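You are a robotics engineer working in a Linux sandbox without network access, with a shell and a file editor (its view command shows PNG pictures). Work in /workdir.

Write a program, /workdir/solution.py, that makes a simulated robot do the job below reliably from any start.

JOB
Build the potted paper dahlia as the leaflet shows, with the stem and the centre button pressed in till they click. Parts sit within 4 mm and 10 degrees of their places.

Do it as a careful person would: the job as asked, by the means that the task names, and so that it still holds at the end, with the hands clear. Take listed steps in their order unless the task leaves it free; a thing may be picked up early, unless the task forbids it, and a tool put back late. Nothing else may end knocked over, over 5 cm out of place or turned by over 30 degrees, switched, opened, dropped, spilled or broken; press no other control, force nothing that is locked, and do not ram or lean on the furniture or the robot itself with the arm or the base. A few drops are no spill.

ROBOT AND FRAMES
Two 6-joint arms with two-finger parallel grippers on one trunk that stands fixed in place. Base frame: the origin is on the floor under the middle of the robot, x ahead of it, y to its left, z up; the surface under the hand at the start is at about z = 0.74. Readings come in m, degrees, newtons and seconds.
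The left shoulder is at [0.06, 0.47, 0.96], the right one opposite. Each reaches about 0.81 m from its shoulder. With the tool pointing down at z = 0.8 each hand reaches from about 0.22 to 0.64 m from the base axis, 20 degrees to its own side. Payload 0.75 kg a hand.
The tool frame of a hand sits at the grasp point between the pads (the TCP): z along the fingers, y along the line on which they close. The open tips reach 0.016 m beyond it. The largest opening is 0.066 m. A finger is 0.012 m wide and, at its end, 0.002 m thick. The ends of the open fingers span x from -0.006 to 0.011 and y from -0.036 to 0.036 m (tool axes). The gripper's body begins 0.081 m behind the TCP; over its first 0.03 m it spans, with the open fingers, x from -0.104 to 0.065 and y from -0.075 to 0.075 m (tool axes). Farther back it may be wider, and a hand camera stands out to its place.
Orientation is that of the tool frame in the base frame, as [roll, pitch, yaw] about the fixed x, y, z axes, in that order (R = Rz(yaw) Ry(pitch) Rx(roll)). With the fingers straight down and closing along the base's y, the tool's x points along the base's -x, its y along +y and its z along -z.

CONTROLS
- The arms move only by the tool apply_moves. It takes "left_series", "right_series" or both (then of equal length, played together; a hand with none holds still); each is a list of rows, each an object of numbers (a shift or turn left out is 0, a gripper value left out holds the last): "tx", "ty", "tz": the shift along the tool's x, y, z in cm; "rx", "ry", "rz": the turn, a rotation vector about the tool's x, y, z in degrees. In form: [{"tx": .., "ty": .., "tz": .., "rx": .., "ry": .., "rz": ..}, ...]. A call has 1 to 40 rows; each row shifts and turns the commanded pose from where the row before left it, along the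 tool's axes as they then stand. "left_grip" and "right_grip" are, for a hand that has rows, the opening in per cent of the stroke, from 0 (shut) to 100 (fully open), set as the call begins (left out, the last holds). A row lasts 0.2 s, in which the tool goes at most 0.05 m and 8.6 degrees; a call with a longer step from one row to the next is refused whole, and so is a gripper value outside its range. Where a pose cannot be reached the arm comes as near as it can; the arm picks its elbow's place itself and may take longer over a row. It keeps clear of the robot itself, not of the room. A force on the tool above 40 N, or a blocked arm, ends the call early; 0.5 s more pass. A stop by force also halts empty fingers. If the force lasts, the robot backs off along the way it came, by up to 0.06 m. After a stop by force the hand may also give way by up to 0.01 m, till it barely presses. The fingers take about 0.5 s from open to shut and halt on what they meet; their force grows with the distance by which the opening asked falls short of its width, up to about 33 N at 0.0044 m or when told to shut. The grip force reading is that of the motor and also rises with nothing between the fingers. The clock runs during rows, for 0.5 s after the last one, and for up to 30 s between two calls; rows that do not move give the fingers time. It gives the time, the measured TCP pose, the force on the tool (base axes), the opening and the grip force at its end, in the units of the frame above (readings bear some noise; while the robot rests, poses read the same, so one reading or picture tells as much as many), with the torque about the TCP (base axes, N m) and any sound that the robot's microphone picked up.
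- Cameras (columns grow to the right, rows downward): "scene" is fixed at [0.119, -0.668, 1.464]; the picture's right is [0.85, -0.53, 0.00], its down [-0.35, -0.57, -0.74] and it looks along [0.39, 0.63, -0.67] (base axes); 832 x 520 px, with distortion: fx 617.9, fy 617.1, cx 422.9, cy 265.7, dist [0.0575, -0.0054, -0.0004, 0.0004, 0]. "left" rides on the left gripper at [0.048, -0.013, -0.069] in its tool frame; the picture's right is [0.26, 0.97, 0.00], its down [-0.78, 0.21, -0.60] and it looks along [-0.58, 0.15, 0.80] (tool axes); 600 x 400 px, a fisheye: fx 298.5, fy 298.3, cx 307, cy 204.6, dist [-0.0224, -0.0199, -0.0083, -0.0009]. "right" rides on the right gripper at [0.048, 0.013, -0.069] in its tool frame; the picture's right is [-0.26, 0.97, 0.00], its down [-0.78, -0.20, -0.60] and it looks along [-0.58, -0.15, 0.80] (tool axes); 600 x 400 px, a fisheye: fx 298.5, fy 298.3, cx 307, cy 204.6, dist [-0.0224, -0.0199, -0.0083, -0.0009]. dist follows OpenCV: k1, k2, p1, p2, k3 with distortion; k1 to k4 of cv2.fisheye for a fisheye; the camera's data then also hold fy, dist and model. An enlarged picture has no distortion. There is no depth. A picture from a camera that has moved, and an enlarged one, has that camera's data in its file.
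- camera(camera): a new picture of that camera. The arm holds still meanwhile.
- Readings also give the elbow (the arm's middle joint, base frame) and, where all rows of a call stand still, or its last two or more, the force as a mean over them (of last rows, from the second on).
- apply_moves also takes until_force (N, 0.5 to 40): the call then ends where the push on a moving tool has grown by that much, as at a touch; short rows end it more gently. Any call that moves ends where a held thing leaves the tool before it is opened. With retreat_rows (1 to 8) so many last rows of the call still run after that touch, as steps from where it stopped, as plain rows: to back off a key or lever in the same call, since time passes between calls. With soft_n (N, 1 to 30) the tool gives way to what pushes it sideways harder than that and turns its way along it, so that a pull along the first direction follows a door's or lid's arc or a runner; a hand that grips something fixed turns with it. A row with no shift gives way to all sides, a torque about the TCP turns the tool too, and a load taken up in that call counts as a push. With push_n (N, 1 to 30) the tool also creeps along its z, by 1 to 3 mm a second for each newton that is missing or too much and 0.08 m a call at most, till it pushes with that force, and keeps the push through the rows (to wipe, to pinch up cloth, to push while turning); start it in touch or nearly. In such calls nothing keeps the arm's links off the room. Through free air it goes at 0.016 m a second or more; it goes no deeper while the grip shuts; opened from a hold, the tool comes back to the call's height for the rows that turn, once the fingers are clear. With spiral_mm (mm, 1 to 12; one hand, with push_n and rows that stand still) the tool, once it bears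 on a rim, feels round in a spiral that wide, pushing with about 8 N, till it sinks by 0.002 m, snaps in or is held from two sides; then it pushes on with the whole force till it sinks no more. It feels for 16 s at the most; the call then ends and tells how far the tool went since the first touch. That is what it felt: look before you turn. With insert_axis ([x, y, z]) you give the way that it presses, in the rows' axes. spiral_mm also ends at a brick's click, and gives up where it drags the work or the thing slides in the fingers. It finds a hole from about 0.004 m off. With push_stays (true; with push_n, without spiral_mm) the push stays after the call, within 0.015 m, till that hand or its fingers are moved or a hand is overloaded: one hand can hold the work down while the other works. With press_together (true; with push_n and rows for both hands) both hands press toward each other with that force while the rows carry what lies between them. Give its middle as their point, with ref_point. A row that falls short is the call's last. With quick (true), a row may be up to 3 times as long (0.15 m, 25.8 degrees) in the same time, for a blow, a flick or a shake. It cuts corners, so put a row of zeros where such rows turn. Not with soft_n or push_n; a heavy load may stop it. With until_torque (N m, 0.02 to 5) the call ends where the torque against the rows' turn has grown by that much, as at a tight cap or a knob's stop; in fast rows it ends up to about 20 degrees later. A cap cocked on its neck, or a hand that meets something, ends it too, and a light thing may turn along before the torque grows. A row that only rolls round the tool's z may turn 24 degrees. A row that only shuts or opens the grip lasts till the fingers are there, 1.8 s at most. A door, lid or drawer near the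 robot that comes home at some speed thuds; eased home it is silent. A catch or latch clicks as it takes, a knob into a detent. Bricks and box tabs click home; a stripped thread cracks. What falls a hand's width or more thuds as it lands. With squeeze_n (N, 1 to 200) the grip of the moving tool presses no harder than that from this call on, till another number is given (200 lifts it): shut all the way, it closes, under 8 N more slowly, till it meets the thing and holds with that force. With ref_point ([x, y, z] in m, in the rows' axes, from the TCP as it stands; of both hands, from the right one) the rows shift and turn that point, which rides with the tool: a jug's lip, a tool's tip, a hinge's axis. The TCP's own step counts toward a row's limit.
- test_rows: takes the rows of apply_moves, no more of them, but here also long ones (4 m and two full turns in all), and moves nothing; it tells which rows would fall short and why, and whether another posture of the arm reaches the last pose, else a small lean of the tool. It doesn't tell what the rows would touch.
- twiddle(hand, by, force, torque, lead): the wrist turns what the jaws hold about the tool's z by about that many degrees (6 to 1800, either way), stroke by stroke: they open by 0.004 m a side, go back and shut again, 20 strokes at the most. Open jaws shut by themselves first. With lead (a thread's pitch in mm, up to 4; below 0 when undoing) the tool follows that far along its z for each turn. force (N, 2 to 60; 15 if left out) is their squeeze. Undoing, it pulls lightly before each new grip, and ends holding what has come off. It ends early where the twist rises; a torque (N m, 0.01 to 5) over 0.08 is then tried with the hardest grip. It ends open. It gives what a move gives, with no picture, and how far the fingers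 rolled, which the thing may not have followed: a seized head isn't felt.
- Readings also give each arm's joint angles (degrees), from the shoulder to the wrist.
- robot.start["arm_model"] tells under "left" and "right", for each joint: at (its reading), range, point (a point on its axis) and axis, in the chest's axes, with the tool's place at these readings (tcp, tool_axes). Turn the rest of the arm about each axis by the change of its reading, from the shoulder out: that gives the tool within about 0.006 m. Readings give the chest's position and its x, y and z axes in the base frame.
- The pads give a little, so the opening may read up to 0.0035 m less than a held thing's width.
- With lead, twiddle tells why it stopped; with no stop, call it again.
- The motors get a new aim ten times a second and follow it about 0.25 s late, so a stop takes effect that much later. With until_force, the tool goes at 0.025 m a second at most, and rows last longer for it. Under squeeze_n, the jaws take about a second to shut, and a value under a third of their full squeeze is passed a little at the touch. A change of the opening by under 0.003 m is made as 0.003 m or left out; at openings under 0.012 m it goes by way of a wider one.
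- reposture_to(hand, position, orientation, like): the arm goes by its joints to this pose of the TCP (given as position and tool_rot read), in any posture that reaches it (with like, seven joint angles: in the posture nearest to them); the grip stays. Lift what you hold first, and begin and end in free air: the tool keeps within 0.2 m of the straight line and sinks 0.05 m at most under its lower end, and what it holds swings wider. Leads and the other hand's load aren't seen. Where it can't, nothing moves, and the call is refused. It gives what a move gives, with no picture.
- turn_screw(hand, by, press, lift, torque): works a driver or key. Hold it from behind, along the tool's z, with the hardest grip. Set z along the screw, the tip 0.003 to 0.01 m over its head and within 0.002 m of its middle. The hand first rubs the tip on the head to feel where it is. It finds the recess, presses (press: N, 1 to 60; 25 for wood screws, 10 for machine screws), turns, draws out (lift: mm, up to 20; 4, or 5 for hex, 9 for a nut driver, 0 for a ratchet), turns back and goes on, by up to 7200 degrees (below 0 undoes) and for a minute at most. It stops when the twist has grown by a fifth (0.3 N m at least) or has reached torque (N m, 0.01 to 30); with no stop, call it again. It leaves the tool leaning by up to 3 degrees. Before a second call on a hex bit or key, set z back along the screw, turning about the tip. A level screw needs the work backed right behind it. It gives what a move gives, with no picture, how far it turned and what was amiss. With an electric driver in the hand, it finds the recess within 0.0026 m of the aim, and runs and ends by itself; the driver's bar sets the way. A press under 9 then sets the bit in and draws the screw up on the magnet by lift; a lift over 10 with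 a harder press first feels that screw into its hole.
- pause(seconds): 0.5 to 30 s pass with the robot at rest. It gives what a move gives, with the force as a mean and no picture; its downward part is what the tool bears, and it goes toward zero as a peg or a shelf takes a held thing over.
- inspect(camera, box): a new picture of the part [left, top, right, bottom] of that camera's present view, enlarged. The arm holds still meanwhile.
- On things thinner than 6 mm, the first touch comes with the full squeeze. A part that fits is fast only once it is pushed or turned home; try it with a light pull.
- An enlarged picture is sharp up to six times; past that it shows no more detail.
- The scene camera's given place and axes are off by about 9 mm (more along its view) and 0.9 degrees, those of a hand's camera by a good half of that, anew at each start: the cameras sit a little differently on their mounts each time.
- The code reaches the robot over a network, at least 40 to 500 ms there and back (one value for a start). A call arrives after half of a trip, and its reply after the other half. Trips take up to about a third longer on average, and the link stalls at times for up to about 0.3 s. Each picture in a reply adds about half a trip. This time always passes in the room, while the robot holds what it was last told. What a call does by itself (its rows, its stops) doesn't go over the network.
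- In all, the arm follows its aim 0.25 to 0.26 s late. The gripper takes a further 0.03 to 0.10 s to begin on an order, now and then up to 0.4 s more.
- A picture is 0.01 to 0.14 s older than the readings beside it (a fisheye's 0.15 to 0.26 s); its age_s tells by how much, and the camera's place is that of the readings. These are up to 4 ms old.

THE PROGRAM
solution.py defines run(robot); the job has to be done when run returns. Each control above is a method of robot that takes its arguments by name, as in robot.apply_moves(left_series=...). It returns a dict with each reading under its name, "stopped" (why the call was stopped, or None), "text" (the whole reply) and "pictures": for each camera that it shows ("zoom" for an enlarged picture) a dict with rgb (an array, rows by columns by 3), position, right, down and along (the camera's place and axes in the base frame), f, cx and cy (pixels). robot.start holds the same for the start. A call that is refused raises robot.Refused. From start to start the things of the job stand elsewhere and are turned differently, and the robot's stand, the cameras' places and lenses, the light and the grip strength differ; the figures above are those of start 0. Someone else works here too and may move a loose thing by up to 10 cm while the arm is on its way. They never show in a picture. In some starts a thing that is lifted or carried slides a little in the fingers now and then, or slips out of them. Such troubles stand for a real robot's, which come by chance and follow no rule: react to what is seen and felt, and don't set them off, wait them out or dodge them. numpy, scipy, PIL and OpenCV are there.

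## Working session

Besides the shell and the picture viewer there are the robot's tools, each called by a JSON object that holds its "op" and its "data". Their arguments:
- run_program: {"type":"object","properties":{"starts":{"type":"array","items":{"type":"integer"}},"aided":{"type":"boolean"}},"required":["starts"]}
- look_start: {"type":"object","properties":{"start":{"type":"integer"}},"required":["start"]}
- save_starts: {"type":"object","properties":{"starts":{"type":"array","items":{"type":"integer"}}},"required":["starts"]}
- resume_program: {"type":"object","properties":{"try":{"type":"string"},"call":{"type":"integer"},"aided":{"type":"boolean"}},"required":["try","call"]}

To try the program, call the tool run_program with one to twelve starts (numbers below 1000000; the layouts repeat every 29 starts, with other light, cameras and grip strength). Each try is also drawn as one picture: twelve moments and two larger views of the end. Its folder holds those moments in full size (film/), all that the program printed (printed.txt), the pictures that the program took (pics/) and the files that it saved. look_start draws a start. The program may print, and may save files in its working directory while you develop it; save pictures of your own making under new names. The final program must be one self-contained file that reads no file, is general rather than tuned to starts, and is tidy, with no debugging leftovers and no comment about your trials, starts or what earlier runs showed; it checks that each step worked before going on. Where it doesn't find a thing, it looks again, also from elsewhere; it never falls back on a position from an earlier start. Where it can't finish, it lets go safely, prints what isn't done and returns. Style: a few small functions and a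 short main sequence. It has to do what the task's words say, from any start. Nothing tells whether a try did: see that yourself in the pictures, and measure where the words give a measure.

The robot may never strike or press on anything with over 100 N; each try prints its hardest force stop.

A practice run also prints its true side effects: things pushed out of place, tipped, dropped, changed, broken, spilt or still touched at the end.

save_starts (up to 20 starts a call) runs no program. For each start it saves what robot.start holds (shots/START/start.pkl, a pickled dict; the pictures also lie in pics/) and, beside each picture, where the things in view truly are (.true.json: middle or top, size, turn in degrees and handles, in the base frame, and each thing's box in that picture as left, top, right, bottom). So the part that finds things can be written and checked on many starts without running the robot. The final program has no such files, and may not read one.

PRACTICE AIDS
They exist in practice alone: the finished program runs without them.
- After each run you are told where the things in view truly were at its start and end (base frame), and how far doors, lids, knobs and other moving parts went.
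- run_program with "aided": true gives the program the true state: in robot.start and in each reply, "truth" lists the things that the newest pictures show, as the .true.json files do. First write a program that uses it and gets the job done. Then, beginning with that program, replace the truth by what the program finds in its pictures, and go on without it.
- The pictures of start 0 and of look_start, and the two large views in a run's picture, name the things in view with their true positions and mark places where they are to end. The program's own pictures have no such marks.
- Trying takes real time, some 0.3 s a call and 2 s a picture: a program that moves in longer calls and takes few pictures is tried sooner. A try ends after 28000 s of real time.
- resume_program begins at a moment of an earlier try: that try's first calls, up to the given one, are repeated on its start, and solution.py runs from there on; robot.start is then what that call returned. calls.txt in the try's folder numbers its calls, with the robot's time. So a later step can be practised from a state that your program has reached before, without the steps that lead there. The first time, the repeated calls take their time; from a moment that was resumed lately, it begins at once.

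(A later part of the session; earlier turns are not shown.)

```bash
cd /workdir && cat src/80_steps.py
```

```text
# ---------------------------------------------------------------- the stem

STEM_GRIP = frame((-0.004, 0, 0.008))  # from the stem's axis to the fingertips
STEM_TILT, STEM_GRIP_HEIGHT, HOLDER_FLOOR = 64, 0.092, 0.008


def holds(arm, width):
    return -0.006 < arm.reading("finger_gap") - width < 0.003


def stem_stance(bench, point):
    low = np.vstack([bench.fixtures()[:-1], bench.flower(0)[:1], *map(footprint, bench.loose)])
    ways = [way for way in stances(bench.arms[:1], point, [STEM_TILT], low) if not skew_side(way, point)]
    if not ways:
        raise Mishap("the hand has no room for the stem")
    return ways[0]


def find_stem_top(arm, guess, enough):
    view = arm.zoom(guess, 0.03)
    found, shows = find_circles(view, guess, 0.016, (STEM_FLAT,), bright=True)
    dbg_view('top', view, guess=guess, found=found, shows=shows, off=(found - guess) * 1000)
    if shows < enough:
        raise Mishap("the stem's top is not in its place")
    return found


def take_stem(bench):
    """Draws the stem from its holder; gives the arm that has it."""
    point = bench.holder + (HOLDER_FLOOR + STEM_GRIP_HEIGHT) * UP
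    stance = stem_stance(bench, point)
    arm = stance.arm
    bench.go_above(arm, posed(stance, point) @ STEM_GRIP)
    arm.grip(FULL_OPENING)
    find_stem_top(arm, bench.holder + (HOLDER_FLOOR + STEM_LENGTH) * UP, 0.7)
    arm.lower(posed(stance, point + 0.03 * UP) @ STEM_GRIP)
    view = arm.look()
    ends, width, shows = trace_stem(view, point - 0.04 * UP, point + 0.04 * UP, 0.012)
    dbg_view('stem', view, ends=ends, width=width, shows=shows)
    if shows < 0.6:
        raise Mishap("the stem is not in its place")
    low, high = view.eye + (ends - view.eye) * 1.97 * STEM_RADIUS / width
    grasp = posed(stance, low + (high - low) * (point - low)[2] / (high - low)[2]) @ STEM_GRIP
    arm.lower(grasp)
    arm.grip(0.0, squeeze_n=200)
    if not holds(arm, 2 * STEM_RADIUS):
        raise Mishap("the fingers missed the stem")
    arm.origin = grasp
    arm.lift(grasp, 0.1)
    return arm


def sight_stem(bench, arm, skew):
    """Looks at the held stem from one side. Gives the hole's place, the normal and the distance from there of the plane through
    the eye and the stem, and the pose of the holding hand, which sinks a little as it waits; None if they don't show."""
    watcher = bench.other(arm)
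    azimuth = bearing(bench.pot - shoulder(watcher.hand)) + skew
    watcher.swing(at_travel(watcher, frame(bench.pot - 0.14 * heading(azimuth), hand_rotation(azimuth, 44))))
    view = watcher.zoom(bench.pot + 0.025 * UP, 0.05)
    hole, round_ = find_circles(view, bench.pot, 0.014, (POT_MOUTH,))
    ends, _, shows = trace_stem(view, hole + 0.034 * UP, hole + 0.074 * UP, 0.014)
    dbg_view('hole', view, hole=hole, round=round_, ends=ends, shows=shows, hand=arm.pose[:3, 3] * 1000, tip=apply(arm.pose, arm.focus) * 1000)
    normal = unit(np.cross(*(ends - view.eye)))
    return (hole, normal, normal @ (view.eye - hole), arm.pose) if round_ > 0.9 and shows > 0.5 else None


def measure_stem(bench, arm, hold):
    """The pose of the stem's foot in the hand, brought up to date by the other hand's camera; None if it doesn't show above the hole."""
    watcher = bench.other(arm)
    dbg('before', arm.pose[:3, 3] * 1000, apply(arm.pose, arm.focus) * 1000)
    sights = [sight_stem(bench, arm, skew) for skew in np.array([30, -30]) * np.sign(watcher.aim[5] * SIDE[watcher.hand])]
    if not all(sights):
        return None
    bench.pot = np.mean([hole for hole, *_ in sights], axis=0)
    planes = np.array([np.r_[normal, -normal @ bench.pot - distance] @ hand @ hold for _, normal, distance, hand in sights])
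    low, high = (np.r_[np.linalg.solve(planes[:, :2], -planes[:, 2:] @ (height, 1)), height] for height in (0.0, 0.05))
    dbg('hole', low * 1000, np.degrees(np.cross(UP, unit(high - low))), (sights[0][0] - sights[1][0]) * 1000)
    return hold @ frame(low, turn(np.degrees(np.cross(UP, unit(high - low)))))


def try_hole(arm, pose):
    """Lines the stem's foot up with the hole; tells whether it goes in at a light touch."""
    for _ in range(4):
        arm.lift(raised(pose, 0.01), 0.025)
        if apart(arm.lower(raised(pose, 0.0065)), (0, 0)) < 0.0011:
            break
        dbg('gate', arm.miss(raised(pose, 0.0065)) * 1000)
    entered = all(arm.lower(raised(pose, -depth), give=0.0035)[2] < 0.003 for depth in (0.0, 0.008))
    dbg('entry', entered, arm.miss(pose) * 1000)
    return entered


def enter_hole(bench, arm):
    """Sets the held stem into the hole; gives the hand's pose for its foot in the hole's mouth."""
    hold = np.linalg.inv(frame(STEM_GRIP_HEIGHT * UP, hand_rotation(0, STEM_TILT)) @ STEM_GRIP)
    for _ in range(10):
        upright = about_z(stem_stance(bench, bench.pot + (STEM_GRIP_HEIGHT - STEM_DEPTH) * UP).azimuth)
        pose = frame(bench.pot, upright) @ np.linalg.inv(hold)
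        bench.rest(bench.other(arm))
        arm.swing(raised(pose, 0.06))
        arm.focus = hold[:3, 3]
        arm.lower(raised(pose, 0.026))
        seen = measure_stem(bench, arm, hold)
        if seen is not None:
            arm.origin, hold, arm.focus = arm.origin @ hold @ np.linalg.inv(seen), seen, seen[:3, 3]
            pose = frame(bench.pot, upright) @ np.linalg.inv(hold)
            if try_hole(arm, pose):
                return pose
        arm.lift(pose, 0.08)
        if seen is None:
            bench.find_pot(bench.other(arm))
    raise Mishap("the stem does not enter the hole")


def plant_stem(bench):
    arm = take_stem(bench)
    pose, snaps = enter_hole(bench, arm), arm.snaps
    bench.planted, arm.origin = True, None
    arm.lower(raised(pose, 0.005 - STEM_DEPTH))
    if arm.snaps == snaps:
        arm.press(pose[2, 3] - STEM_DEPTH - 0.007)
    bench.clicked = arm.snaps > snaps
    dbg('planted', bench.clicked, arm.miss(pose) * 1000)
    arm.release(FULL_OPENING)
    bench.rest(bench.other(arm))


def look_at_top(bench, stance):
    """Finds the planted stem's top with an empty hand, in the posture in which that hand is going to work there."""
    bench.go_above(stance.arm, posed(stance, bench.top))
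    stance.arm.grip(0.04)
    bench.pot = np.r_[find_stem_top(stance.arm, bench.top, 1.05)[:2], PLASTER]
    return bench.top


def look_at_button(bench, stance):
    """The top of the button that sits on the stem."""
    bench.go_above(stance.arm, posed(stance, bench.top))
    stance.arm.grip(0.04)
    view = stance.arm.zoom(bench.top, 0.03)
    rim, shows = find_circles(view, bench.top + 0.004 * UP, 0.007, (PARTS["button"].hub,))
    dbg_view('cap', view, guess=bench.top, found=rim, shows=shows, off=(rim - bench.top) * 1000)
    if shows < 1.0:
        bench.built, bench.clicked, bench.handled, bench.offered = ORDER[:-1], True, "button", True
        raise Mishap("the button is not on the stem")
    return rim + 0.006 * UP


def press_home(bench):
    """Presses on the stem or on the button from above, with the fingertips nearly shut, till it clicks."""
    for stance in stances(bench.arms, bench.top, THREADING_TILTS, bench.leaflet)[:9:3]:
        arm, snaps = stance.arm, stance.arm.snaps
        top = look_at_button(bench, stance) if bench.built else look_at_top(bench, stance)
        arm.grip(0.005 if bench.built else 0.002)
        arm.settle(posed(stance, top + 0.005 * UP))
        arm.lower(posed(stance, top + 0.001 * UP))
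        arm.press(top[2] - 0.008)
        bench.clicked = arm.snaps > snaps
        dbg('pressed', bench.clicked, (arm.pose[:3, 3] - top) * 1000)
        arm.lift(arm.pose, TRAVEL - arm.pose[2, 3])
        if bench.clicked:
            return
    raise Mishap("there was no click")


# ---------------------------------------------------------------- the layers

HUB_AHEAD = 0.0025  # of the fingertips' lowest corner, so that it lies well on the pads
SQUEEZE = 6


def measure_hold(arm, part, hold):
    """The pose of a held part's top in the hand, brought up to date by a picture."""
    view = arm.zoom((arm.pose @ hold)[:3, 3], part.hub + 0.008)
    guess = view.hand @ hold
    top, shows = find_hub(view, part, guess[:3, 3], 0.005, 0.005)
    foot, through = find_circles(view, top - (part.height - 0.0006) * guess[:3, 2], 0.0035, (BORE,), [top - 0.0006 * UP])
    dbg_view('hold', view, top=top, shows=shows, foot=foot, through=through, moved=(top - guess[:3, 3]) * 1000, at=apply(np.linalg.inv(view.hand), top) * 1000)
    if shows < 1.0:
        raise Mishap("a part is not held as it should be")
    lean = np.cross(guess[:3, 2], unit(top - foot)) if through > 1.25 else np.zeros(3)
    return np.linalg.inv(view.hand) @ frame(top, turn(np.degrees(lean)) @ guess[:3, :3])


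def measure_turn(arm, part, hold):
    """The same for the part's turn."""
    if not part.tips:
        return hold
    view = arm.zoom((arm.pose @ hold)[:3, 3], 0.65 * part.length)
    held = view.hand @ hold
    off = turned_by(view, held[:3, 3], part, bearing(held[:3, 0]))
    dbg_view('petals', view, top=held[:3, 3], turn=bearing(held[:3, 0]), off=off)
    return hold @ frame(rotation=about_z(off))


def find_again(arm, thing):
    """The middle of a part's top, from just above it."""
    part = PARTS[thing.name]
    view = arm.zoom(thing.position, part.hub + 0.015)
    top, shows = find_hub(view, part, thing.position, 0.008, 0.004, thing.lean)
    dbg_view('hover', view, name=thing.name, top=top, shows=shows, off=(top - thing.position) * 1000)
    if shows < (1.0 if askew(thing) else 1.3):
        raise Mishap(f"the {thing.name} is not in its place")
    return top


def opening_for(part):
    return 2.2 * part.hub + 0.006


def let_go(arm, part):
    """In the narrow cup of the cream ring the fingers would wedge if they opened as wide as elsewhere."""
    arm.release(2 * part.hub + (0.0045 if part is PARTS["cream ring"] else 0.01))


def grasp_hub(bench, thing, stance):
    """Shuts the fingers on a part's hub; gives the pose of its top in the hand, with x toward a tip."""
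    arm, part, bench.handled = stance.arm, PARTS[thing.name], thing.name
    grasp = posed(stance, pinch_point(thing))
    bench.go_above(arm, grasp)
    arm.grip(opening_for(part) + 0.011 * apart(thing.lean[:, 2], (0, 0)))
    arm.lower(raised(grasp, 0.026), shake=True)
    if not lying(thing):
        thing = thing._replace(position=find_again(arm, thing))
        grasp = posed(stance, pinch_point(thing) - HUB_AHEAD * thing.lean @ heading(stance.azimuth))
    arm.lower(grasp, shake=True)
    arm.grip(0.0, squeeze_n=SQUEEZE)
    dbg('gripped', arm.reading('finger_gap'), (arm.pose - grasp)[:3, 3] * 1000)
    if not (holds(arm, 2 * part.hub) or lying(thing) and holds(arm, part.height)):
        bench.misses.append((thing.position, arm.hand, stance.azimuth))
        raise Mishap(f"the fingers missed the {thing.name}")
    arm.origin = grasp
    return np.linalg.inv(arm.pose) @ frame(thing.position, thing.lean @ about_z(thing.turn))


def take(bench, thing, stance):
    """Takes a loose part and lifts it clear; gives the pose of its top in the hand."""
    arm, part, shift = stance.arm, PARTS[thing.name], bench.way_out(thing, bench.layers)
    hold = grasp_hub(bench, thing, stance)
    if shift.any():
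        rise = 0.005 if under_deck(thing) else 0.025
        arm.lift(arm.origin, 0.6 * rise)
        arm.origin = frame(shift) @ arm.origin
        arm.step(raised(arm.origin, rise))
    if not askew(thing):
        arm.lift(arm.origin, 0.04)
        hold = measure_turn(arm, part, measure_hold(arm, part, hold))
    arm.lift(arm.origin, TRAVEL - arm.origin[2, 3])
    return hold


def put_down(bench, arm, pose):
    opening = arm.reading("finger_gap") + 0.0055
    bench.go_above(arm, pose)
    arm.lower(pose)
    arm.release(opening)


def relocate(bench, thing, ways=None):
    """Moves a part to where it is handier; tells whether there is a way to do that."""
    part, plan = PARTS[thing.name], bench.better_place(thing, bench.ways_to(thing, TILTS, bench.layers) if ways is None else ways)
    if plan:
        taking, dropping, moved = plan
        dbg('=== relocate', thing.name, taking.arm.hand, *taking[2:4], taking.strain, moved.position, *dropping[2:4])
        hold = take(bench, thing, taking)
        pose = posed(dropping, pinch_point(moved))
        top, foot = apply(pose @ hold, [(0, 0, 0), -part.height * UP])
        pose = raised(pose, TABLE + part.hub * apart(top, foot) / part.height - min(top[2], foot[2]))
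        put_down(bench, taking.arm, pose)
        moved = moved._replace(position=(pose @ hold)[:3, 3], turn=bearing((pose @ hold)[:3, 0]))
        bench.loose, bench.handled = [moved if t is thing else t for t in bench.loose], None
    return plan is not None


def lay_straight(bench, thing):
    """A sleeve that can't be stood up where it lies is shifted first."""
    if lying(thing):
        return any(relocate(bench, end) for end in both_ends(thing)) or relocate(bench, thing, bench.ways_to_shift(thing))
    return relocate(bench, thing)


def take_stock(bench):
    """Surveys the table, and lays parts that have fallen askew in free places, the uppermost first."""
    for _ in range(6):
        bench.survey()
        if "large leaves" not in bench.built:
            bench.choose_turn()
        thing = max(filter(askew, bench.loose), key=lambda t: t.position[2] - PARTS[t.name].height, default=None)
        if thing is None:
            return
        if not lay_straight(bench, thing):
            break
    raise Mishap(f"the {thing.name} can't be laid straight")


def make_room(bench):
    """Moves parts that the flower would hem in; before the stem is planted, only those that it would make hard to get at."""
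    for thing in bench.loose:
        if bench.hemmed_in(thing) and (bench.planted or bench.effort(thing, 0) > max(TIGHT, bench.effort(thing, None))):
            relocate(bench, thing)


def bring(bench, stance, part, hold):
    """Carries a held part above the stem, in that turn of the leaflet's which is nearest to the planned stance;
    gives the hand's pose for its foot level with the stem's tip."""
    planned = bearing((posed(stance, bench.pot) @ hold)[:3, 0])
    turns = bench.turn + part.turn + np.arange(0, 360, period(part)) if part.tips else planned + np.arange(-30, 31, 10)
    top = bench.release_point(len(bench.built)) + (part.height - part.pinch) * UP
    scores = {right + off: strain(stance.arm, frame(top, about_z(right + off)) @ np.linalg.inv(hold), bench.leaflet, 0.4 * SLACK)
              + abs(wrap(right - planned)) / 60 + abs(off) / 3 for right in turns for off in (0, -2, 2, -4, 4)}
    dbg('turn', planned, min(scores, key=scores.get), min(scores.values()))
    if min(scores.values()) == np.inf:
        raise Mishap("the part lies turned too far in the fingers")
    pose = frame(bench.top + part.height * UP, about_z(min(scores, key=scores.get))) @ np.linalg.inv(hold)
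    bench.go_above(stance.arm, pose)
    return pose


def is_on_stem(arm, part, hold, pose):
    """Whether a part that has taken the stem's tip slides on until the whole tip shows at the top of its bore."""
    for depth in part.height + np.array([0.0, 0.004]):
        if arm.lower(raised(pose, -depth), give=0.006)[2] > 0.0045:
            return False
        view = arm.zoom((arm.pose @ hold)[:3, 3], part.hub + 0.008)
        shows = find_circles(view, np.r_[(view.hand @ hold)[:2, 3], STEM_TOP], 0.002, (STEM_FLAT,), bright=True)[1]
        dbg_view('in', view, top=(view.hand @ hold)[:3, 3], shows=shows)
        if not 1.0 < shows < 1.36:
            break
    return shows > 1.3


def enter_bore(bench, stance, part, hold):
    """Sets a held part on the stem's tip; gives the hand's pose for the part's foot level with the tip, and the hold."""
    arm, planned = stance.arm, hold
    pose = bring(bench, stance, part, hold)
    for _ in range(4):
        arm.lower(raised(pose, 0.011))
        if part is PARTS["button"]:
            arm.grip(0.0, squeeze_n=200)
        hold = measure_turn(arm, part, measure_hold(arm, part, hold))
        arm.focus = apply(hold, -part.height * UP)
        if np.linalg.norm(turn_of(planned[:3, :3].T @ hold[:3, :3])) > 4:
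            dbg('shifted', turn_of(planned[:3, :3].T @ hold[:3, :3]))
            arm.lift(pose, TRAVEL - pose[2, 3])
            pose, planned = bring(bench, stance, part, hold), hold
        pose = frame(bench.top - apply(pose, arm.focus)) @ pose
        arm.settle(raised(pose, 0.004))
        miss = arm.lower(raised(pose, -0.006), shake=True)
        dbg('entry', miss * 1000)
        if miss[2] < 0.0033 and (part is PARTS["button"] or is_on_stem(arm, part, hold, pose)):
            return pose, hold
        arm.lift(pose, 0.028)
    raise Mishap("a part does not go on the stem")


def layer_turn(bench, arm, layer, lifted=0.0):
    """How far a layer is turned from the leaflet's turn."""
    part, top = PARTS[ORDER[layer]], np.r_[bench.pot[:2], seat_height(layer + 1) + lifted]
    view = arm.zoom(top, 0.6 * part.length)
    off = wrap(turned_by(view, top, part, bench.turn + part.turn), period(part))
    dbg_view('seated', view, top=top, name=ORDER[layer], turn=bench.turn + part.turn, off=off)
    return off


def twist(bench, arm, layer):
    """Lifts the layer that the hand holds on the stem a little, and sets it down again in the leaflet's turn."""
    start = arm.pose
    arm.lift(start, 0.005)
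    off = layer_turn(bench, arm, layer, (arm.pose - start)[2, 3])
    for angle in np.linspace(0, off, 2 + int(abs(off) / 3))[1:]:
        end = frame(bench.pot, about_z(-angle)) @ frame(-bench.pot) @ start
        arm.step(raised(end, 0.005))
    arm.lower(raised(end, 0.002), shake=True)
    dbg('turned', arm.reading('finger_gap'), arm.miss(end) * 1000)


def regrip_stance(bench, arm, point, tilts):
    """A stance at the stem, best of this arm and with room to turn either way."""
    ways = stances(bench.arms, point, tilts, np.vstack([bench.fixtures(), *map(footprint, bench.loose)]))
    roomy = [way for way in ways if sum((other.arm, other.tilt) == (way.arm, way.tilt) and abs(other.azimuth - way.azimuth) < 20 for other in ways) > 12]
    return min(roomy or ways, key=lambda way: way.strain + (way.arm is not arm), default=None)


def turn_layer(bench, arm, layer):
    """Takes the top layer by its hub again, from the side if it lies far below the stem's tip, and turns it right."""
    part, height = PARTS[ORDER[layer]], seat_height(layer) + PARTS[ORDER[layer]].pinch + 0.001
    deep = height < STEM_TOP - GUIDED - 0.005
    stance = regrip_stance(bench, arm, np.r_[bench.pot[:2], height], (55, 62) if deep else THREADING_TILTS)
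    if stance is None:
        return
    if stance.arm is not arm:
        arm = stance.arm
        look_at_top(bench, regrip_stance(bench, arm, bench.top, TILTS) or stance)
    grasp = posed(stance, np.r_[bench.pot[:2], height] - (0 if deep else HUB_AHEAD) * heading(stance.azimuth))
    bench.go_above(arm, grasp)
    with suppress(Mishap):  # a layer that slips stays on the stem and is looked at again
        for deeper in (0.0, 0.002):
            arm.grip(opening_for(part) + 0.006 * deep)
            arm.lower(raised(grasp, -deeper), shake=True)
            arm.grip(0.0, squeeze_n=2 * SQUEEZE)
            dbg('regrip', arm.hand, stance[2:4], arm.reading('finger_gap'), arm.miss(grasp) * 1000)
            if holds(arm, 2 * part.hub):
                twist(bench, arm, layer)
                break
    let_go(arm, part)


def check_turn(bench, stance):
    """The large leaves set the flower's turn for as long as they show; a top layer that is off is turned right."""
    layer, leaves = len(bench.built) - 1, ORDER.index("large leaves")
    for limit in (5, 5, 5, 6.5, 8) if layer >= leaves else ():
        stance.arm.grip(FULL_OPENING)
        if layer < ORDER.index("crimson ring"):
            bench.turn += layer_turn(bench, stance.arm, leaves)
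        if layer == leaves or not PARTS[ORDER[layer]].tips or abs(layer_turn(bench, stance.arm, layer)) < limit:
            break
        if limit == 8:
            raise Mishap(f"the {ORDER[layer]} is not turned as the leaflet shows")
        turn_layer(bench, stance.arm, layer)
        look_at_top(bench, stance)


def thread(bench, thing, taking, putting):
    """Puts a part on the stem as the next layer."""
    arm, part = taking.arm, PARTS[thing.name]
    dbg('=== thread', thing.name, arm.hand, *taking[2:4], *putting[2:4], taking.strain, putting.strain)
    look_at_top(bench, putting)
    check_turn(bench, putting)
    hold = take(bench, thing, taking)
    bench.offered = True
    pose, hold = enter_bore(bench, putting, part, hold)
    if thing.name == "button" and np.linalg.norm((measure_hold(arm, part, hold) - hold)[:3, 3]) > 0.003:
        raise Mishap("the button has given way in the fingers")
    snaps, depth = arm.snaps, STEM_TOP + part.pinch - bench.release_point(len(bench.built))[2]
    bench.count_in(thing.name)
    bench.loose, arm.origin = [t for t in bench.loose if t is not thing], None
    if thing.name == "button":
        arm.press(pose[2, 3] - 0.014)
        bench.clicked = arm.snaps > snaps
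    else:
        arm.lower(raised(pose, -depth))
    dbg('release', bench.clicked, wrap(bearing((arm.pose @ hold)[:3, 0]) - bench.turn - part.turn, period(part)) if part.tips else 0, arm.miss(raised(pose, -depth)) * 1000)
    let_go(arm, part)


def add_layer(bench):
    thing, route = bench.next_part()
    if route:
        thread(bench, thing, *route[1:])
    elif not relocate(bench, thing):
        raise Mishap(f"there is no way to the {thing.name}")
```

```bash
cd /workdir && cat src/00_head.py src/05_kit.py src/10_geometry.py src/20_view.py src/37_fallen.py
```

```text
"""Builds the potted paper dahlia.

Each hand works with its camera on top, so that it looks straight down past the fingertips.
The arms first calibrate themselves on the parts that lie on the table. Then the stem is planted,
the rings are taken by their hubs and threaded on in the leaflet's order and turn, and the button
is pressed on. Lengths are in metres and angles in degrees.
"""
from collections import Counter, namedtuple
from contextlib import suppress
from itertools import product

import cv2
import numpy as np
from scipy.optimize import least_squares
from scipy.spatial.transform import Rotation

# ---------------------------------------------------------------- the kit

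TABLE = 0.74
PLASTER, SOIL = TABLE + 0.047, TABLE + 0.049  # the top of the pot's filling, and where the first layer rests
STEM_RADIUS, STEM_FLAT, STEM_LENGTH, STEM_DEPTH = 0.00395, 0.00243, 0.221, 0.0315
STEM_TOP = PLASTER + STEM_LENGTH - STEM_DEPTH
BORE, BORE_MOUTH, POT_MOUTH = 0.0044, 0.005, 0.0059  # radii

# length, width: outline seen from above; rim: its height; hub: radius; pinch: height to grip at;
# tips: how many leaves or petals; turn: of a tip against the large leaves, as in the leaflet
Part = namedtuple("Part", "colour length width rim hub height pinch tips turn", defaults=(0, 0.0))
PARTS = {
    "pot": Part("white", 0.080, 0.080, 0.047, POT_MOUTH, 0.047, 0.0),
    "felt disc": Part("grey", 0.054, 0.054, 0.0055, 0.0268, 0.011, 0.002),
    "sleeve": Part("green", 0.012, 0.013, 0.010, 0.007, 0.020, 0.007),
    "large leaves": Part("green", 0.152, 0.039, 0.007, 0.008, 0.012, 0.004, 2, 0.0),
    "small leaves": Part("green", 0.109, 0.029, 0.007, 0.008, 0.012, 0.004, 2, 90.0),
    "calyx": Part("green", 0.044, 0.046, 0.007, 0.009, 0.012, 0.004, 5, 0.0),
    "crimson ring": Part("pink", 0.121, 0.120, 0.009, 0.009, 0.010, 0.002, 12, 0.0),
    "dark pink ring": Part("pink", 0.106, 0.104, 0.011, 0.009, 0.010, 0.0025, 12, 15.0),
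    "rose pink ring": Part("pink", 0.092, 0.088, 0.014, 0.009, 0.010, 0.003, 10, 0.0),
    "coral ring": Part("coral", 0.078, 0.076, 0.015, 0.009, 0.010, 0.003, 10, 18.0),
    "peach ring": Part("peach", 0.064, 0.062, 0.016, 0.009, 0.010, 0.0035, 8, 0.0),
    "cream ring": Part("cream", 0.050, 0.048, 0.016, 0.009, 0.010, 0.004, 8, 22.5),
    "stamen ring": Part("yellow", 0.022, 0.025, 0.007, 0.0109, 0.009, 0.0015),
    "button": Part("brown", 0.015, 0.016, 0.009, 0.009, 0.018, 0.006),
}
ORDER = ["felt disc", "sleeve", "large leaves", "sleeve", "small leaves", "sleeve", "calyx", "crimson ring", "dark pink ring",
         "rose pink ring", "coral ring", "peach ring", "cream ring", "stamen ring", "button"]
# the hubs' tones relative to the table's
TONES = {"felt disc": (0.0, -0.11, -0.9), "crimson ring": (1.0, -0.72, -1.2), "dark pink ring": (0.7, -0.58, -0.63),
         "rose pink ring": (0.38, -0.38, -0.27), "coral ring": (0.25, -0.05, -0.1), "peach ring": (0.06, -0.04, 0.12),
         "cream ring": (-0.06, -0.1, 0.1), "stamen ring": (0.07, 1.17, 0.0), "button": (0.22, 0.08, -0.8),
         **{name: (-0.3, 0.28, -0.4) for name, part in PARTS.items() if part.colour == "green"}}
# ---------------------------------------------------------------- geometry

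SIDE = {"left": -1.0, "right": 1.0}
UPPER_ARM, ELBOW_OFFSET, FOREARM, HAND = 0.3, 0.06, 0.2996, 0.1997
JOINT_LOW = np.array([-175, -104, 14, -175, 2, -175])
JOINT_HIGH = np.array([175, 71, 178, 175, 126, 175])
SLACK = np.array([5, 1.7, 10, 45, 14, 4])  # what a plan leaves free of these ranges
UP = np.array([0.0, 0.0, 1.0])
LEVEL = np.eye(3)


def frame(position=(0, 0, 0), rotation=None):
    pose = np.eye(4)
    pose[:3, 3] = position
    if rotation is not None:
        pose[:3, :3] = rotation
    return pose


def turn(vector):
    return Rotation.from_rotvec(vector, degrees=True).as_matrix()


def turn_of(rotation):
    return Rotation.from_matrix(rotation).as_rotvec(degrees=True)


def about_y(angle):
    c, s = np.cos(np.radians(angle)), np.sin(np.radians(angle))
    return np.array([[c, 0, s], [0, 1, 0], [-s, 0, c]])


def about_z(angle):
    c, s = np.cos(np.radians(angle)), np.sin(np.radians(angle))
    return np.array([[c, -s, 0], [s, c, 0], [0, 0, 1]])


def apply(pose, points):
    return np.asarray(points) @ pose[:3, :3].T + pose[:3, 3]


def raised(pose, height):
    return frame(height * UP) @ pose


def unit(vector):
    return vector / np.linalg.norm(vector, axis=-1, keepdims=True)


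def bearing(vector):
    return np.degrees(np.arctan2(vector[1], vector[0]))


def heading(angle):
    angle = np.radians(angle)
    return np.stack([np.cos(angle), np.sin(angle), 0 * angle], -1)


def wrap(angle, period=360.0):
    return (angle + period / 2) % period - period / 2


def apart(a, b):
    """Distance in plan view."""
    return np.linalg.norm(np.atleast_1d(a)[..., :2] - np.atleast_1d(b)[..., :2], axis=-1)


def hand_rotation(azimuth, tilt):
    """Fingers lean from straight down toward the azimuth and close level; the camera is on top."""
    return about_z(azimuth) @ about_y(180 - tilt) @ about_z(180)


def shoulder(hand):
    return np.array([0.06, -0.47 * SIDE[hand], 0.96])


def forward(hand, q):
    """Tool pose and elbow position of the nominal arm."""
    side = SIDE[hand]
    upper = about_z(side * q[0]) @ about_y(q[1])
    elbow = shoulder(hand) + upper @ (ELBOW_OFFSET, 0, UPPER_ARM)
    fore = upper @ about_y(q[2])
    tool = fore @ about_z(side * q[3]) @ about_y(q[4]) @ about_z(side * q[5])
    return frame(elbow + fore[:, 2] * FOREARM + tool[:, 2] * HAND, tool), elbow


def inverse(hand, pose):
    """Joint angles of the nominal arm for a tool pose; the elbow is straight if that is too far."""
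    side = SIDE[hand]
    wrist = pose[:3, 3] - pose[:3, 2] * HAND - shoulder(hand)
    upper, skew = np.hypot(UPPER_ARM, ELBOW_OFFSET), np.arctan2(ELBOW_OFFSET, UPPER_ARM)
    cosine = np.clip((wrist @ wrist - upper ** 2 - FOREARM ** 2) / (2 * upper * FOREARM), -1, 1)
    bend = np.arccos(cosine)
    lean = np.arctan2(np.hypot(*wrist[:2]), wrist[2]) - np.arctan2(FOREARM * np.sin(bend), upper + FOREARM * cosine)
    m = (about_z(bearing(wrist)) @ about_y(np.degrees(lean + bend))).T @ pose[:3, :3]
    return np.array([side * bearing(wrist), np.degrees(lean - skew), np.degrees(bend + skew), side * bearing(m[:, 2]),
                     np.degrees(np.arccos(np.clip(m[2, 2], -1, 1))), side * bearing((-m[2, 0], m[2, 1]))])


# ---------------------------------------------------------------- pictures

class View:
    """A picture with its camera's lens and pose, and the pose of the hand that took it."""

    def __init__(self, picture, pose=None, hand=None):
        self.rgb, self.hand = picture["rgb"], hand
        left, _, right = np.linalg.svd(np.array([picture["right"], picture["down"], picture["along"]]).T)
        self.pose = frame(picture["position"], left @ right) if pose is None else pose
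        self.focal = np.array([picture["f"], picture.get("fy", picture["f"])])
        self.middle = np.array([picture["cx"], picture["cy"]])
        self.fisheye = np.asarray(picture["dist"]) if picture.get("model") == "fisheye" else None

    @property
    def eye(self):
        return self.pose[:3, 3]

    def project(self, points):
        local = (np.asarray(points) - self.eye) @ self.pose[:3, :3]
        if self.fisheye is None:
            return local[..., :2] / np.maximum(local[..., 2:], 1e-6) * self.focal + self.middle
        radius = np.linalg.norm(local[..., :2], axis=-1, keepdims=True) + 1e-12
        angle = np.minimum(np.arctan2(radius, local[..., 2:]), 1.2)
        return local[..., :2] / radius * self._bent(angle) * self.focal + self.middle

    def ray(self, pixels):
        flat = (np.asarray(pixels, float) - self.middle) / self.focal
        radius = np.linalg.norm(flat, axis=-1, keepdims=True) + 1e-12
        angle = np.arctan(radius) if self.fisheye is None else radius.copy()
        for _ in range(0 if self.fisheye is None else 12):
            angle += radius - self._bent(angle)
        return np.concatenate([flat / radius * np.sin(angle), np.cos(angle)], -1) @ self.pose[:3, :3].T

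    def sample(self, points):
        """Colours at a two-dimensional array of points; black outside the picture."""
        pixels = self.project(points).astype(np.float32)
        return cv2.remap(self.rgb.astype(np.float32), pixels[..., 0], pixels[..., 1], cv2.INTER_LINEAR)

    def tone_at(self, points, blur=0.8):
        """Tones relative to the table's at a two-dimensional array of points."""
        return tones(cv2.GaussianBlur(self.sample(points), (0, 0), blur)) - wood_tone(tones(self.rgb[::3, ::3]))

    def _bent(self, angle):
        return angle * (1 + angle ** 2 * np.polyval(self.fisheye[::-1], angle ** 2))


def plan_grid(middle, reach, step, lean=LEVEL):
    """A grid of points round the middle; if it is level, rows run along y and columns along x."""
    offsets = np.arange(-round(reach / step), round(reach / step) + 1) * step
    return middle + offsets[:, None] * lean[:, 0] + offsets[:, None, None] * lean[:, 1]


def tones(rgb):
    """Logarithms of red over green, green over blue, and green."""
    logs = np.log(rgb + 4.0)
    return np.stack([logs[..., 0] - logs[..., 1], logs[..., 1] - logs[..., 2], logs[..., 1]], -1)


def wood_tone(tone):
    """The tone of the table, which is most of what is bright and yellowish."""
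    flat = tone.reshape(-1, 3)
    flat = flat[(flat[:, 0] > 0) & (flat[:, 0] < 0.4) & (flat[:, 1] > 0.17) & (flat[:, 1] < 0.65) & (flat[:, 2] > 4.1)]
    if len(flat) < 200:
        return np.array([0.18, 0.34, 5.15])
    return np.median(flat[flat[:, 2] > np.percentile(flat[:, 2], 85) - 0.6], axis=0)




# ---------------------------------------------------------------- parts that have fallen

HUB_RADII = np.arange(0.004, 0.0101, 0.001)
LEANS = np.array([(x, y, 0) for x, y in product(range(-40, 41, 8), repeat=2) if np.hypot(x, y) < 45])


def looking_down(views, point):
    return [view for view in views if apart(point, view.eye) < 1.1 * (view.eye - point)[2] and view.sample(point[None, None]).any()]


def round_things(views, middle, reach, heights, radii=HUB_RADII):
    """Points at which the views agree on something round like a hub, best first."""
    peaks, found = [], []
    for height in heights:
        grid = plan_grid(np.r_[middle[:2], height], reach, PLAN_STEP)
        sees = [(apart(grid, view.eye) < 0.9 * (view.eye[2] - height)) & view.sample(grid).any(axis=-1) for view in views]
        field = sum(mask * edge_field(view, grid) for view, mask in zip(views, sees) if mask.any()) / np.maximum(sum(sees), 3)
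        scores, points = circle_scores(field + 0j, grid, radii)
        best = (scores > 0.85) & (scores == cv2.dilate(scores, np.ones((15, 15))))
        peaks.extend(zip(scores[best], points[best]))
    for _, point in sorted(peaks, key=lambda peak: -peak[0]):
        if all(np.linalg.norm((point - other) * (1, 1, 0.4)) > 0.012 for other in found):
            found.append(point)
    return found


def tone_misfit(views, top, name):
    """How unlike that part's hub the colour round a point is."""
    ring = top + (PARTS[name].hub + BORE_MOUTH) / 2 * heading(np.arange(0, 360, 15.0))[None]
    tones_seen = [view.tone_at(ring, 0.3)[0] for view in looking_down(views, top)]
    return np.linalg.norm((np.median(np.vstack(tones_seen), axis=0) - TONES[name]) * (1, 1, 0.25)) if tones_seen else np.inf


def agreed_circles(views, middle, radii, lean):
    grid = plan_grid(middle, max(radii) + 0.005, 0.0004, lean)
    return best_of(*circle_scores(sum(edge_field(view, grid) for view in views) / len(views), grid, radii))


def leaning(views, name, guess):
    """A part whose hub is near a point, with its lean; None if no such hub shows."""
    part, views = PARTS[name], looking_down(views, guess)
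    radii = (part.hub,) if name == "button" else (BORE_MOUTH - 0.0003, part.hub)
    fits = [max((agreed_circles(views, guess + rise * UP, radii, turn(lean)) for rise in (-0.003, -0.001, 0.001, 0.003)), key=lambda fit: fit[1])
            for lean in LEANS]
    tops, scores = map(np.array, zip(*fits))
    weights = np.maximum(scores - 0.95 * scores.max(), 1e-9)
    top, lean = weights @ tops / weights.sum(), turn(weights @ LEANS / weights.sum())
    shows = [agreed_circles(views, top, (radius,), lean)[1] for radius in radii]
    dbg('leaning', name, top * 1000, turn_of(lean), scores.max(), *shows, len(views))
    if shows[0] < 1.0 or shows[-1] < 0.6:
        return None
    thing = Thing(name, top, turn_in(views, part, top, lean), 0, lean)
    return thing if askew(thing) else thing._replace(lean=LEVEL)


def turn_in(views, part, top, lean):
    """The rough bearing of a tip."""
    if part.tips > 2:
        return petal_turn(min(views, key=lambda view: apart(view.eye, top)), top, part)
    bearings = np.arange(0, 360, 4.0)
    green = votes_for("green", views, top + np.array([0.2, 0.3, 0.4])[:, None, None] * part.length * heading(bearings) @ lean.T)
    return 0.5 * bearing(green.sum(axis=0) @ heading(2 * bearings))


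def toppled(views, thing):
    """A sleeve as it lies on its side, with one of its ends for its top; None if it stands."""
    part, views = PARTS[thing.name], looking_down(views, thing.position)
    grid = plan_grid(np.r_[thing.position[:2], TABLE + part.hub], 0.02, 0.0005)
    votes = votes_for(part.colour, views, grid)
    blobs = cv2.connectedComponents((votes >= 0.65 * votes.max()).astype(np.uint8))[1]
    inside = grid[blobs == blobs[blobs > 0][apart(grid[blobs > 0], thing.position).argmin()]]
    spreads, axes = np.linalg.eigh(np.cov(inside[:, :2].T))
    dbg('side', inside.mean(axis=0) * 1000, np.sqrt(12 * spreads) * 1000, bearing(axes[:, 1]), len(views))
    if np.sqrt(12 * spreads[1]) < 0.85 * part.height:
        return None
    lean = turn(90 * heading(bearing(axes[:, 1]) + 90))
    return thing._replace(position=inside.mean(axis=0) + lean[:, 2] * part.height / 2, lean=lean)


def lying(thing):
    return thing.lean[2, 2] < 0.5


def middle_of(thing):
    return thing.position - thing.lean[:, 2] * PARTS[thing.name].height / 2


def both_ends(thing):
    """A lying sleeve with either end for its top."""
    return [thing, thing._replace(position=2 * middle_of(thing) - thing.position, lean=thing.lean.T)]


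def askew(thing):
    """Whether a part rests on something else or has fallen over."""
    return thing.lean[2, 2] < np.cos(np.radians(13)) or thing.position[2] > TABLE + PARTS[thing.name].height + 0.0045
```

```bash
cd /workdir && cat src/40_arm.py src/60_plan.py
```

```text
# ---------------------------------------------------------------- the arms

PINCH = np.array([-0.002, 0.0, 0.016])  # the fingertips' lowest corner, in tool axes
FULL_OPENING = 0.066
TRAVEL = 1.025  # the height for long moves
SAG = np.array([0.0, 0.95, 0.55, 0.0, 0.1, 0.0])  # how far the joints usually hang from their aims
FRICTION = np.array([0.15, 0.65, 0.45, 0.2, 0.25, 0.3])  # and how far they trail them on top of that
SOFTNESS = np.degrees(1 / np.array([100, 350, 305, 53, 90, 50]))  # degrees that they give for a newton metre


class Mishap(Exception):
    """A step did not work out."""


class Arm:
    """One arm with its calibration. Its poses are true poses of the tool's axes at the pinch point."""

    reply = None  # the newest readings, which hold both arms

    def __init__(self, robot, hand):
        self.robot, self.hand = robot, hand
        self.offsets, self.base, self.mount = np.zeros(6), np.eye(4), np.eye(4)
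        Arm.reply = robot.start
        self.aim, self.lag, self.drift = self.joints, SAG, np.zeros(3)
        self.focus = np.zeros(3)  # the point, in the hand's axes, that short moves steer
        self.origin = None  # the pose in which it took what it holds
        self.snaps = 0
        self.shots = [(self.read_pose, robot.start["pictures"][hand])]  # whole pictures, each with the pose that was read
        self.camera, self.bias = np.linalg.inv(self.read_pose) @ View(self.shots[0][1]).pose, np.zeros(3)

    def reading(self, name):
        return self.reply[f"{self.hand}_{name}"]

    @property
    def read_pose(self):
        return frame(self.reading("position"), Rotation.from_euler("xyz", self.reading("tool_rot"), degrees=True).as_matrix())

    @property
    def joints(self):
        return inverse(self.hand, self.read_pose)

    @property
    def pose(self):
        return self.pose_at(self.joints)

    def pose_at(self, joints):
        return self.base @ forward(self.hand, joints + self.offsets)[0] @ frame(PINCH)

    def camera_at(self, joints):
        return self.pose_at(joints) @ frame(-PINCH) @ self.mount @ self.camera

    def joints_for(self, pose):
        return inverse(self.hand, np.linalg.inv(self.base) @ pose @ frame(-PINCH)) - self.offsets

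    def solve(self, pose, slack):
        """Joint readings for a pose; None if it is out of reach or within the slack of a joint's end."""
        joints = self.joints_for(pose)
        return joints if np.all((joints > JOINT_LOW + slack) & (joints < JOINT_HIGH - slack)) else None

    def reach(self, pose):
        """Joint readings for a pose, or for one close by if it is just out of reach."""
        joints = np.clip(self.joints_for(pose), JOINT_LOW + 1.5, JOINT_HIGH - 0.5)
        if np.linalg.norm((self.pose_at(joints) - pose)[:3, 3]) > 0.03:
            raise Mishap(f"the {self.hand} arm does not reach there")
        return joints

    def above(self, pose, height):
        """The pose so much higher, with the hand leaning outward as far as it takes to keep the elbow bent."""
        for lean in np.arange(0, max(1, 53 - np.degrees(np.arccos(-pose[2, 2]))), 3):
            higher = frame(pose[:3, 3] + height * UP, turn(lean * unit(np.cross(pose[:3, 2], UP))) @ pose[:3, :3])
            if self.joints_for(higher)[2] > 21 + 50 * height:
                break
        return higher

    def play(self, aims, **options):
        """Sends the arm through joint aims, a row for each."""
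        poses = [forward(self.hand, joints)[0] for joints in [self.aim, *aims]]
        steps = [np.linalg.inv(a) @ b for a, b in zip(poses, poses[1:])]
        rows = [dict(zip(("tx", "ty", "tz", "rx", "ry", "rz"), np.r_[100 * s[:3, 3], turn_of(s[:3, :3])].tolist())) for s in steps]
        self.aim = aims[-1]
        for first in range(0, len(rows), 40):
            Arm.reply = self.robot.apply_moves(**{f"{self.hand}_series": rows[first:first + 40]}, **options)
            dbg_reply(self)
            self.snaps += "snap" in str(self.reply.get("heard"))
            if self.reply["stopped"]:
                self.reset(self.joints)
                raise Mishap(f"the {self.hand} arm was stopped")

    def path(self, joints, stride):
        """Aims on the way to a posture: straight in joint space, but with the shoulder keeping the hand from sinking."""
        for count in range(1, 200):
            aims = np.linspace(self.aim, joints, count + 1)
            places = np.array([forward(self.hand, q)[0][:3, 3] for q in aims])
            sinking = np.linspace(places[0, 2], places[-1, 2], count + 1) - places[:, 2]
            aims[:, 1] -= np.degrees(np.maximum(sinking, 0) / apart(places, shoulder(self.hand)))
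            poses = [forward(self.hand, q)[0] for q in aims]
            if all(np.linalg.norm((b - a)[:3, 3]) < stride and np.trace(a[:3, :3].T @ b[:3, :3]) > 2.98 for a, b in zip(poses, poses[1:])):
                return aims[1:]

    def reset(self, joints):
        """Goes to a posture by the robot's own means, after which the commanded pose is known again."""
        self.aim, self.lag, self.drift = joints - SAG, SAG, np.zeros(3)
        pose = forward(self.hand, self.aim)[0]
        angles = Rotation.from_matrix(pose[:3, :3]).as_euler("xyz", degrees=True)
        with suppress(self.robot.Refused):  # so close to the other arm, the next move has to make do without
            Arm.reply = self.robot.reposture_to(hand=self.hand, position=pose[:3, 3].tolist(), orientation=angles.tolist(),
                                                like=np.insert(self.aim, 2, 0.0).tolist())

    def swing(self, pose):
        """A long move through free air, slower with something in the hand."""
        joints = self.reach(pose)
        self.play([*self.path(joints - SAG, 0.045 if self.origin is None else 0.02), joints - SAG])
        self.reset(joints)

    def step(self, pose, push=0.0, shake=False):
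        """A short move, with a downward push in newtons, that allows for the drift seen so far and learns from its miss.
        A shake of the wrist at its end brings the arm closer to its aim."""
        joints = self.reach(frame(-self.drift) @ pose)
        levers = np.array([(self.pose_at(joints + nudge) - self.pose_at(joints))[2, 3] for nudge in 0.01 * np.eye(6)]) / np.radians(0.01)
        aims = self.path(joints - self.lag - push * levers * SOFTNESS, 0.02)
        self.play([*aims[:-1], *(aims[-1] + (0, 0, 0, 0, 0, roll) for roll in ((1.3, -1.3, 0) if shake else (0,)))])
        self.drift = self.drift + 0.3 * self.miss(pose)
        dbg_step(self, pose)

    def miss(self, pose):
        return apply(self.pose - pose, self.focus)

    def lead(self, start, end):
        """Has the aims run ahead of the joints by their friction, for moves in this direction."""
        self.lag = SAG - FRICTION * np.clip((self.reach(end) - self.reach(start)) / 0.3, -1, 1)

    def lower(self, pose, shake=False, give=0.014):
        """Comes straight down on a pose in ever shorter steps, unless it is held up by more than it gives; gives the miss."""
        height = (self.pose - pose)[2, 3]
        self.lead(raised(pose, 0.02), pose)
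        while height > 0:
            height -= height if height < 0.0025 else np.clip(0.33 * height, 0.0017, 0.06)
            self.step(self.above(pose, height), shake=shake and height < 0.05)
            if (self.pose - pose)[2, 3] > height + give:
                break
        return self.miss(pose)

    def settle(self, pose):
        """Comes down on a pose and corrects until it misses it by little in plan view."""
        self.lower(pose, shake=True)
        for _ in range(4):
            if apart(self.miss(pose), (0, 0)) > 0.0007:
                self.step(pose, shake=True)

    def lift(self, pose, height):
        """Goes straight up from a pose, slowly at first."""
        self.lead(pose, raised(pose, 0.02))
        self.drift = self.drift * (0.35, 0.35, 0.0)  # most of it came from friction on the way down
        for rise in (0.004, 0.01, 0.02, 0.04, 0.08, 0.14, 0.2):
            if (self.pose - pose)[2, 3] < rise < 0.8 * height:
                self.step(self.above(pose, rise))
        self.step(self.above(pose, height))

    def press(self, floor):
        """Pushes straight down, harder and harder, until something snaps or the hand has sunk to that height."""
        start, snaps = self.pose, self.snaps
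        for push in np.arange(1.5, 29, 1.5):
            self.step(raised(start, (self.pose - start)[2, 3]), push)
            if self.snaps > snaps or self.pose[2, 3] < floor:
                break
        self.drift[2] = 0.0
        self.step(raised(start, (self.pose - start)[2, 3]))

    def grip(self, opening, **options):
        self.play([self.aim] * 2, **{f"{self.hand}_grip": min(100.0, 100 * opening / FULL_OPENING)}, **options)

    def release(self, opening):
        """Opens the fingers and goes straight up."""
        pose, self.origin, self.focus = self.pose, None, np.zeros(3)
        self.grip(opening)
        self.lift(pose, TRAVEL - pose[2, 3])

    def joints_in(self, picture):
        return inverse(self.hand, frame(self.bias) @ View(picture).pose @ np.linalg.inv(self.camera))

    def view_of(self, picture):
        joints = self.joints_in(picture)
        return View(picture, self.camera_at(joints), self.pose_at(joints))

    def shoot(self):
        self.shots.append((self.read_pose, self.robot.camera(camera=self.hand)["pictures"][self.hand]))
        return self.shots[-1][1]

    def look(self):
        return self.view_of(self.shoot())

    def zoom(self, point, reach):
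        """An enlarged picture of the surroundings of a point."""
        view = View(self.shots[0][1], self.camera_at(self.joints))
        half = np.clip(reach / np.linalg.norm(point - view.eye) * view.focal[0], 50, 190)
        middle = np.clip(view.project(point), half, np.array(view.rgb.shape[1::-1]) - half)
        box = np.r_[middle - half, middle + half].round().astype(int).tolist()
        return self.view_of(self.robot.inspect(camera=self.hand, box=box)["pictures"]["zoom"])


# ---------------------------------------------------------------- room for the hand

def hand_balls(opening):
    """The hand as balls (x, y, z, radius) in tool axes: fingers, body, wrist and the two cameras."""
    fingers = [(0, side * (opening / 2 + out), z, radius) for out, z, radius in ((0.011, -0.02, 0.014), (0.019, -0.055, 0.022)) for side in (-1, 1)]
    body = [(0, y * 0.025, -0.1, 0.029) for y in (-2, -1, 0, 1, 2)] + [(0, 0, -0.15, 0.042), (0, 0, -0.2, 0.042)]
    return np.array(fingers + body + [(-0.05, 0, -0.115, 0.024), (-0.09, -0.01, -0.117, 0.025), (-0.09, 0.01, -0.117, 0.025), (0.05, 0, -0.08, 0.027)])


HAND_BALLS, OPEN_HAND_BALLS = hand_balls(0.026), hand_balls(FULL_OPENING)
DECK_FRONT, DECK_TOP = 0.186, 0.84  # the robot's own deck, which it keeps clear of
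SKEWS = [sign * skew for skew in range(5, 93, 3) for sign in (1, -1)]
TIGHT = 10.0  # the strain of a stance in which the hand may brush something
Stance = namedtuple("Stance", "strain arm azimuth tilt lean")  # the angles are taken in the axes of a leaning part


def clearance(arm, joints, columns):
    """How far hand and forearm stay from upright columns (x, y, radius, top) when they come down to a posture."""
    read, elbow = forward(arm.hand, joints)
    balls, points = apply(read, OPEN_HAND_BALLS[:, :3]), apply(arm.pose_at(joints), HAND_BALLS[:, :3] - PINCH)
    deck = np.min(np.hypot(np.maximum(balls[:, 0] - DECK_FRONT, 0), np.maximum(balls[:, 2] - DECK_TOP, 0)) - HAND_BALLS[:, 3])
    if deck < 0 or np.any(points[4:, 2] - HAND_BALLS[4:, 3] < TABLE + 0.003):
        return -1.0
    points = np.vstack([points, np.linspace(points[10], elbow, 7)[1:]])
    beside = np.maximum(apart(points[:, None], columns[:, :3]) - columns[:, 2], 0)
    above = np.maximum(points[:, 2:] - columns[:, 3], 0)
    return min(deck + 0.012, np.min(np.hypot(beside, above) - np.r_[HAND_BALLS[:, 3], [0.042] * 6][:, None]))


def at_travel(arm, pose):
    return arm.above(pose, TRAVEL - pose[2, 3])


def strain(arm, pose, columns, slack=SLACK):
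    """How awkward it is to come straight down to a pose; infinite if the arm can't or has no room."""
    low, high = arm.solve(pose, slack), arm.solve(raised(pose, 0.05 if pose[2, 3] < SOIL + 0.1 else 1.01 - pose[2, 3]), slack)
    room = -1.0 if low is None or high is None else clearance(arm, low, columns)
    top = arm.solve(at_travel(arm, pose), 0.7 * slack + (0, 0, 35 * (TRAVEL - pose[2, 3]), 0, 0, 0)) if room > -0.003 else None
    if top is None or abs(low - top).max() > 100:
        return np.inf
    tight = TIGHT + (0.007 - room) * 600 if room < 0.007 else max(0, 0.025 - room) * 60
    return tight + max(0, 45 - min(low[2], high[2])) / 25 + max(0, 35 - min(low[4], high[4])) / 20


def stances(arms, point, tilts, columns, lean=LEVEL):
    """The ways in which a hand can come straight down to a point, best first."""
    found = []
    for arm, tilt, skew in product(arms, tilts, SKEWS):
        stance = Stance(abs(abs(skew) - 28) / 80 + abs(abs(tilt) - 30) / 15, arm, bearing(point - shoulder(arm.hand)) + skew, tilt, lean)
        roll = abs(posed(stance, point)[2, 1])
        awkward = 3 * roll + strain(arm, posed(stance, point), columns) if roll < (0.1 if tilt < 0 else 0.6) else np.inf
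        if awkward < np.inf:
            found.append(stance._replace(strain=stance.strain + awkward))
    return sorted(found, key=lambda stance: stance.strain)


def posed(stance, point):
    return frame(point, stance.lean @ hand_rotation(stance.azimuth, stance.tilt))


def skew_side(stance, point):
    """The wrist has to roll nearly a full turn to get from one side to the other."""
    return wrap(stance.azimuth - bearing(point - shoulder(stance.arm.hand))) > 0


def pinch_point(thing):
    if lying(thing):
        return np.r_[(middle_of(thing) + 0.002 * thing.lean[:, 2])[:2], TABLE + 0.004]
    return thing.position - (PARTS[thing.name].height - PARTS[thing.name].pinch) * thing.lean[:, 2]


def period(part):
    """Turns by this much look alike, since the leaves, which count as the zero, are alike after half a turn."""
    return 360 / np.lcm(part.tips, 2)


def seat_height(layer):
    return SOIL + sum(PARTS[name].height for name in ORDER[:layer])


def last_layer(name):
    return len(ORDER) - 1 - ORDER[::-1].index(name)


def overlap(columns, others, margin):
    return np.any(apart(columns[:, None], others) < columns[:, 2:3] + others[:, 2] + margin)


def under_deck(thing):
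    """How far a part reaches under the robot's deck."""
    return max(0.0, *(DECK_FRONT - 0.01 - x + radius for x, _, radius, _ in footprint(thing)))


def footprint(thing):
    """A part as upright columns."""
    part = PARTS[thing.name]
    spots = np.linspace(-0.5, 0.5, 7) * (part.length - part.width) if part.tips == 2 else [0.0]
    return np.array([[*(middle_of(thing) + spot * heading(thing.turn))[:2], part.width / 2 + 0.003, thing.position[2] + max(0, part.rim - part.height)]
                     for spot in spots])
```

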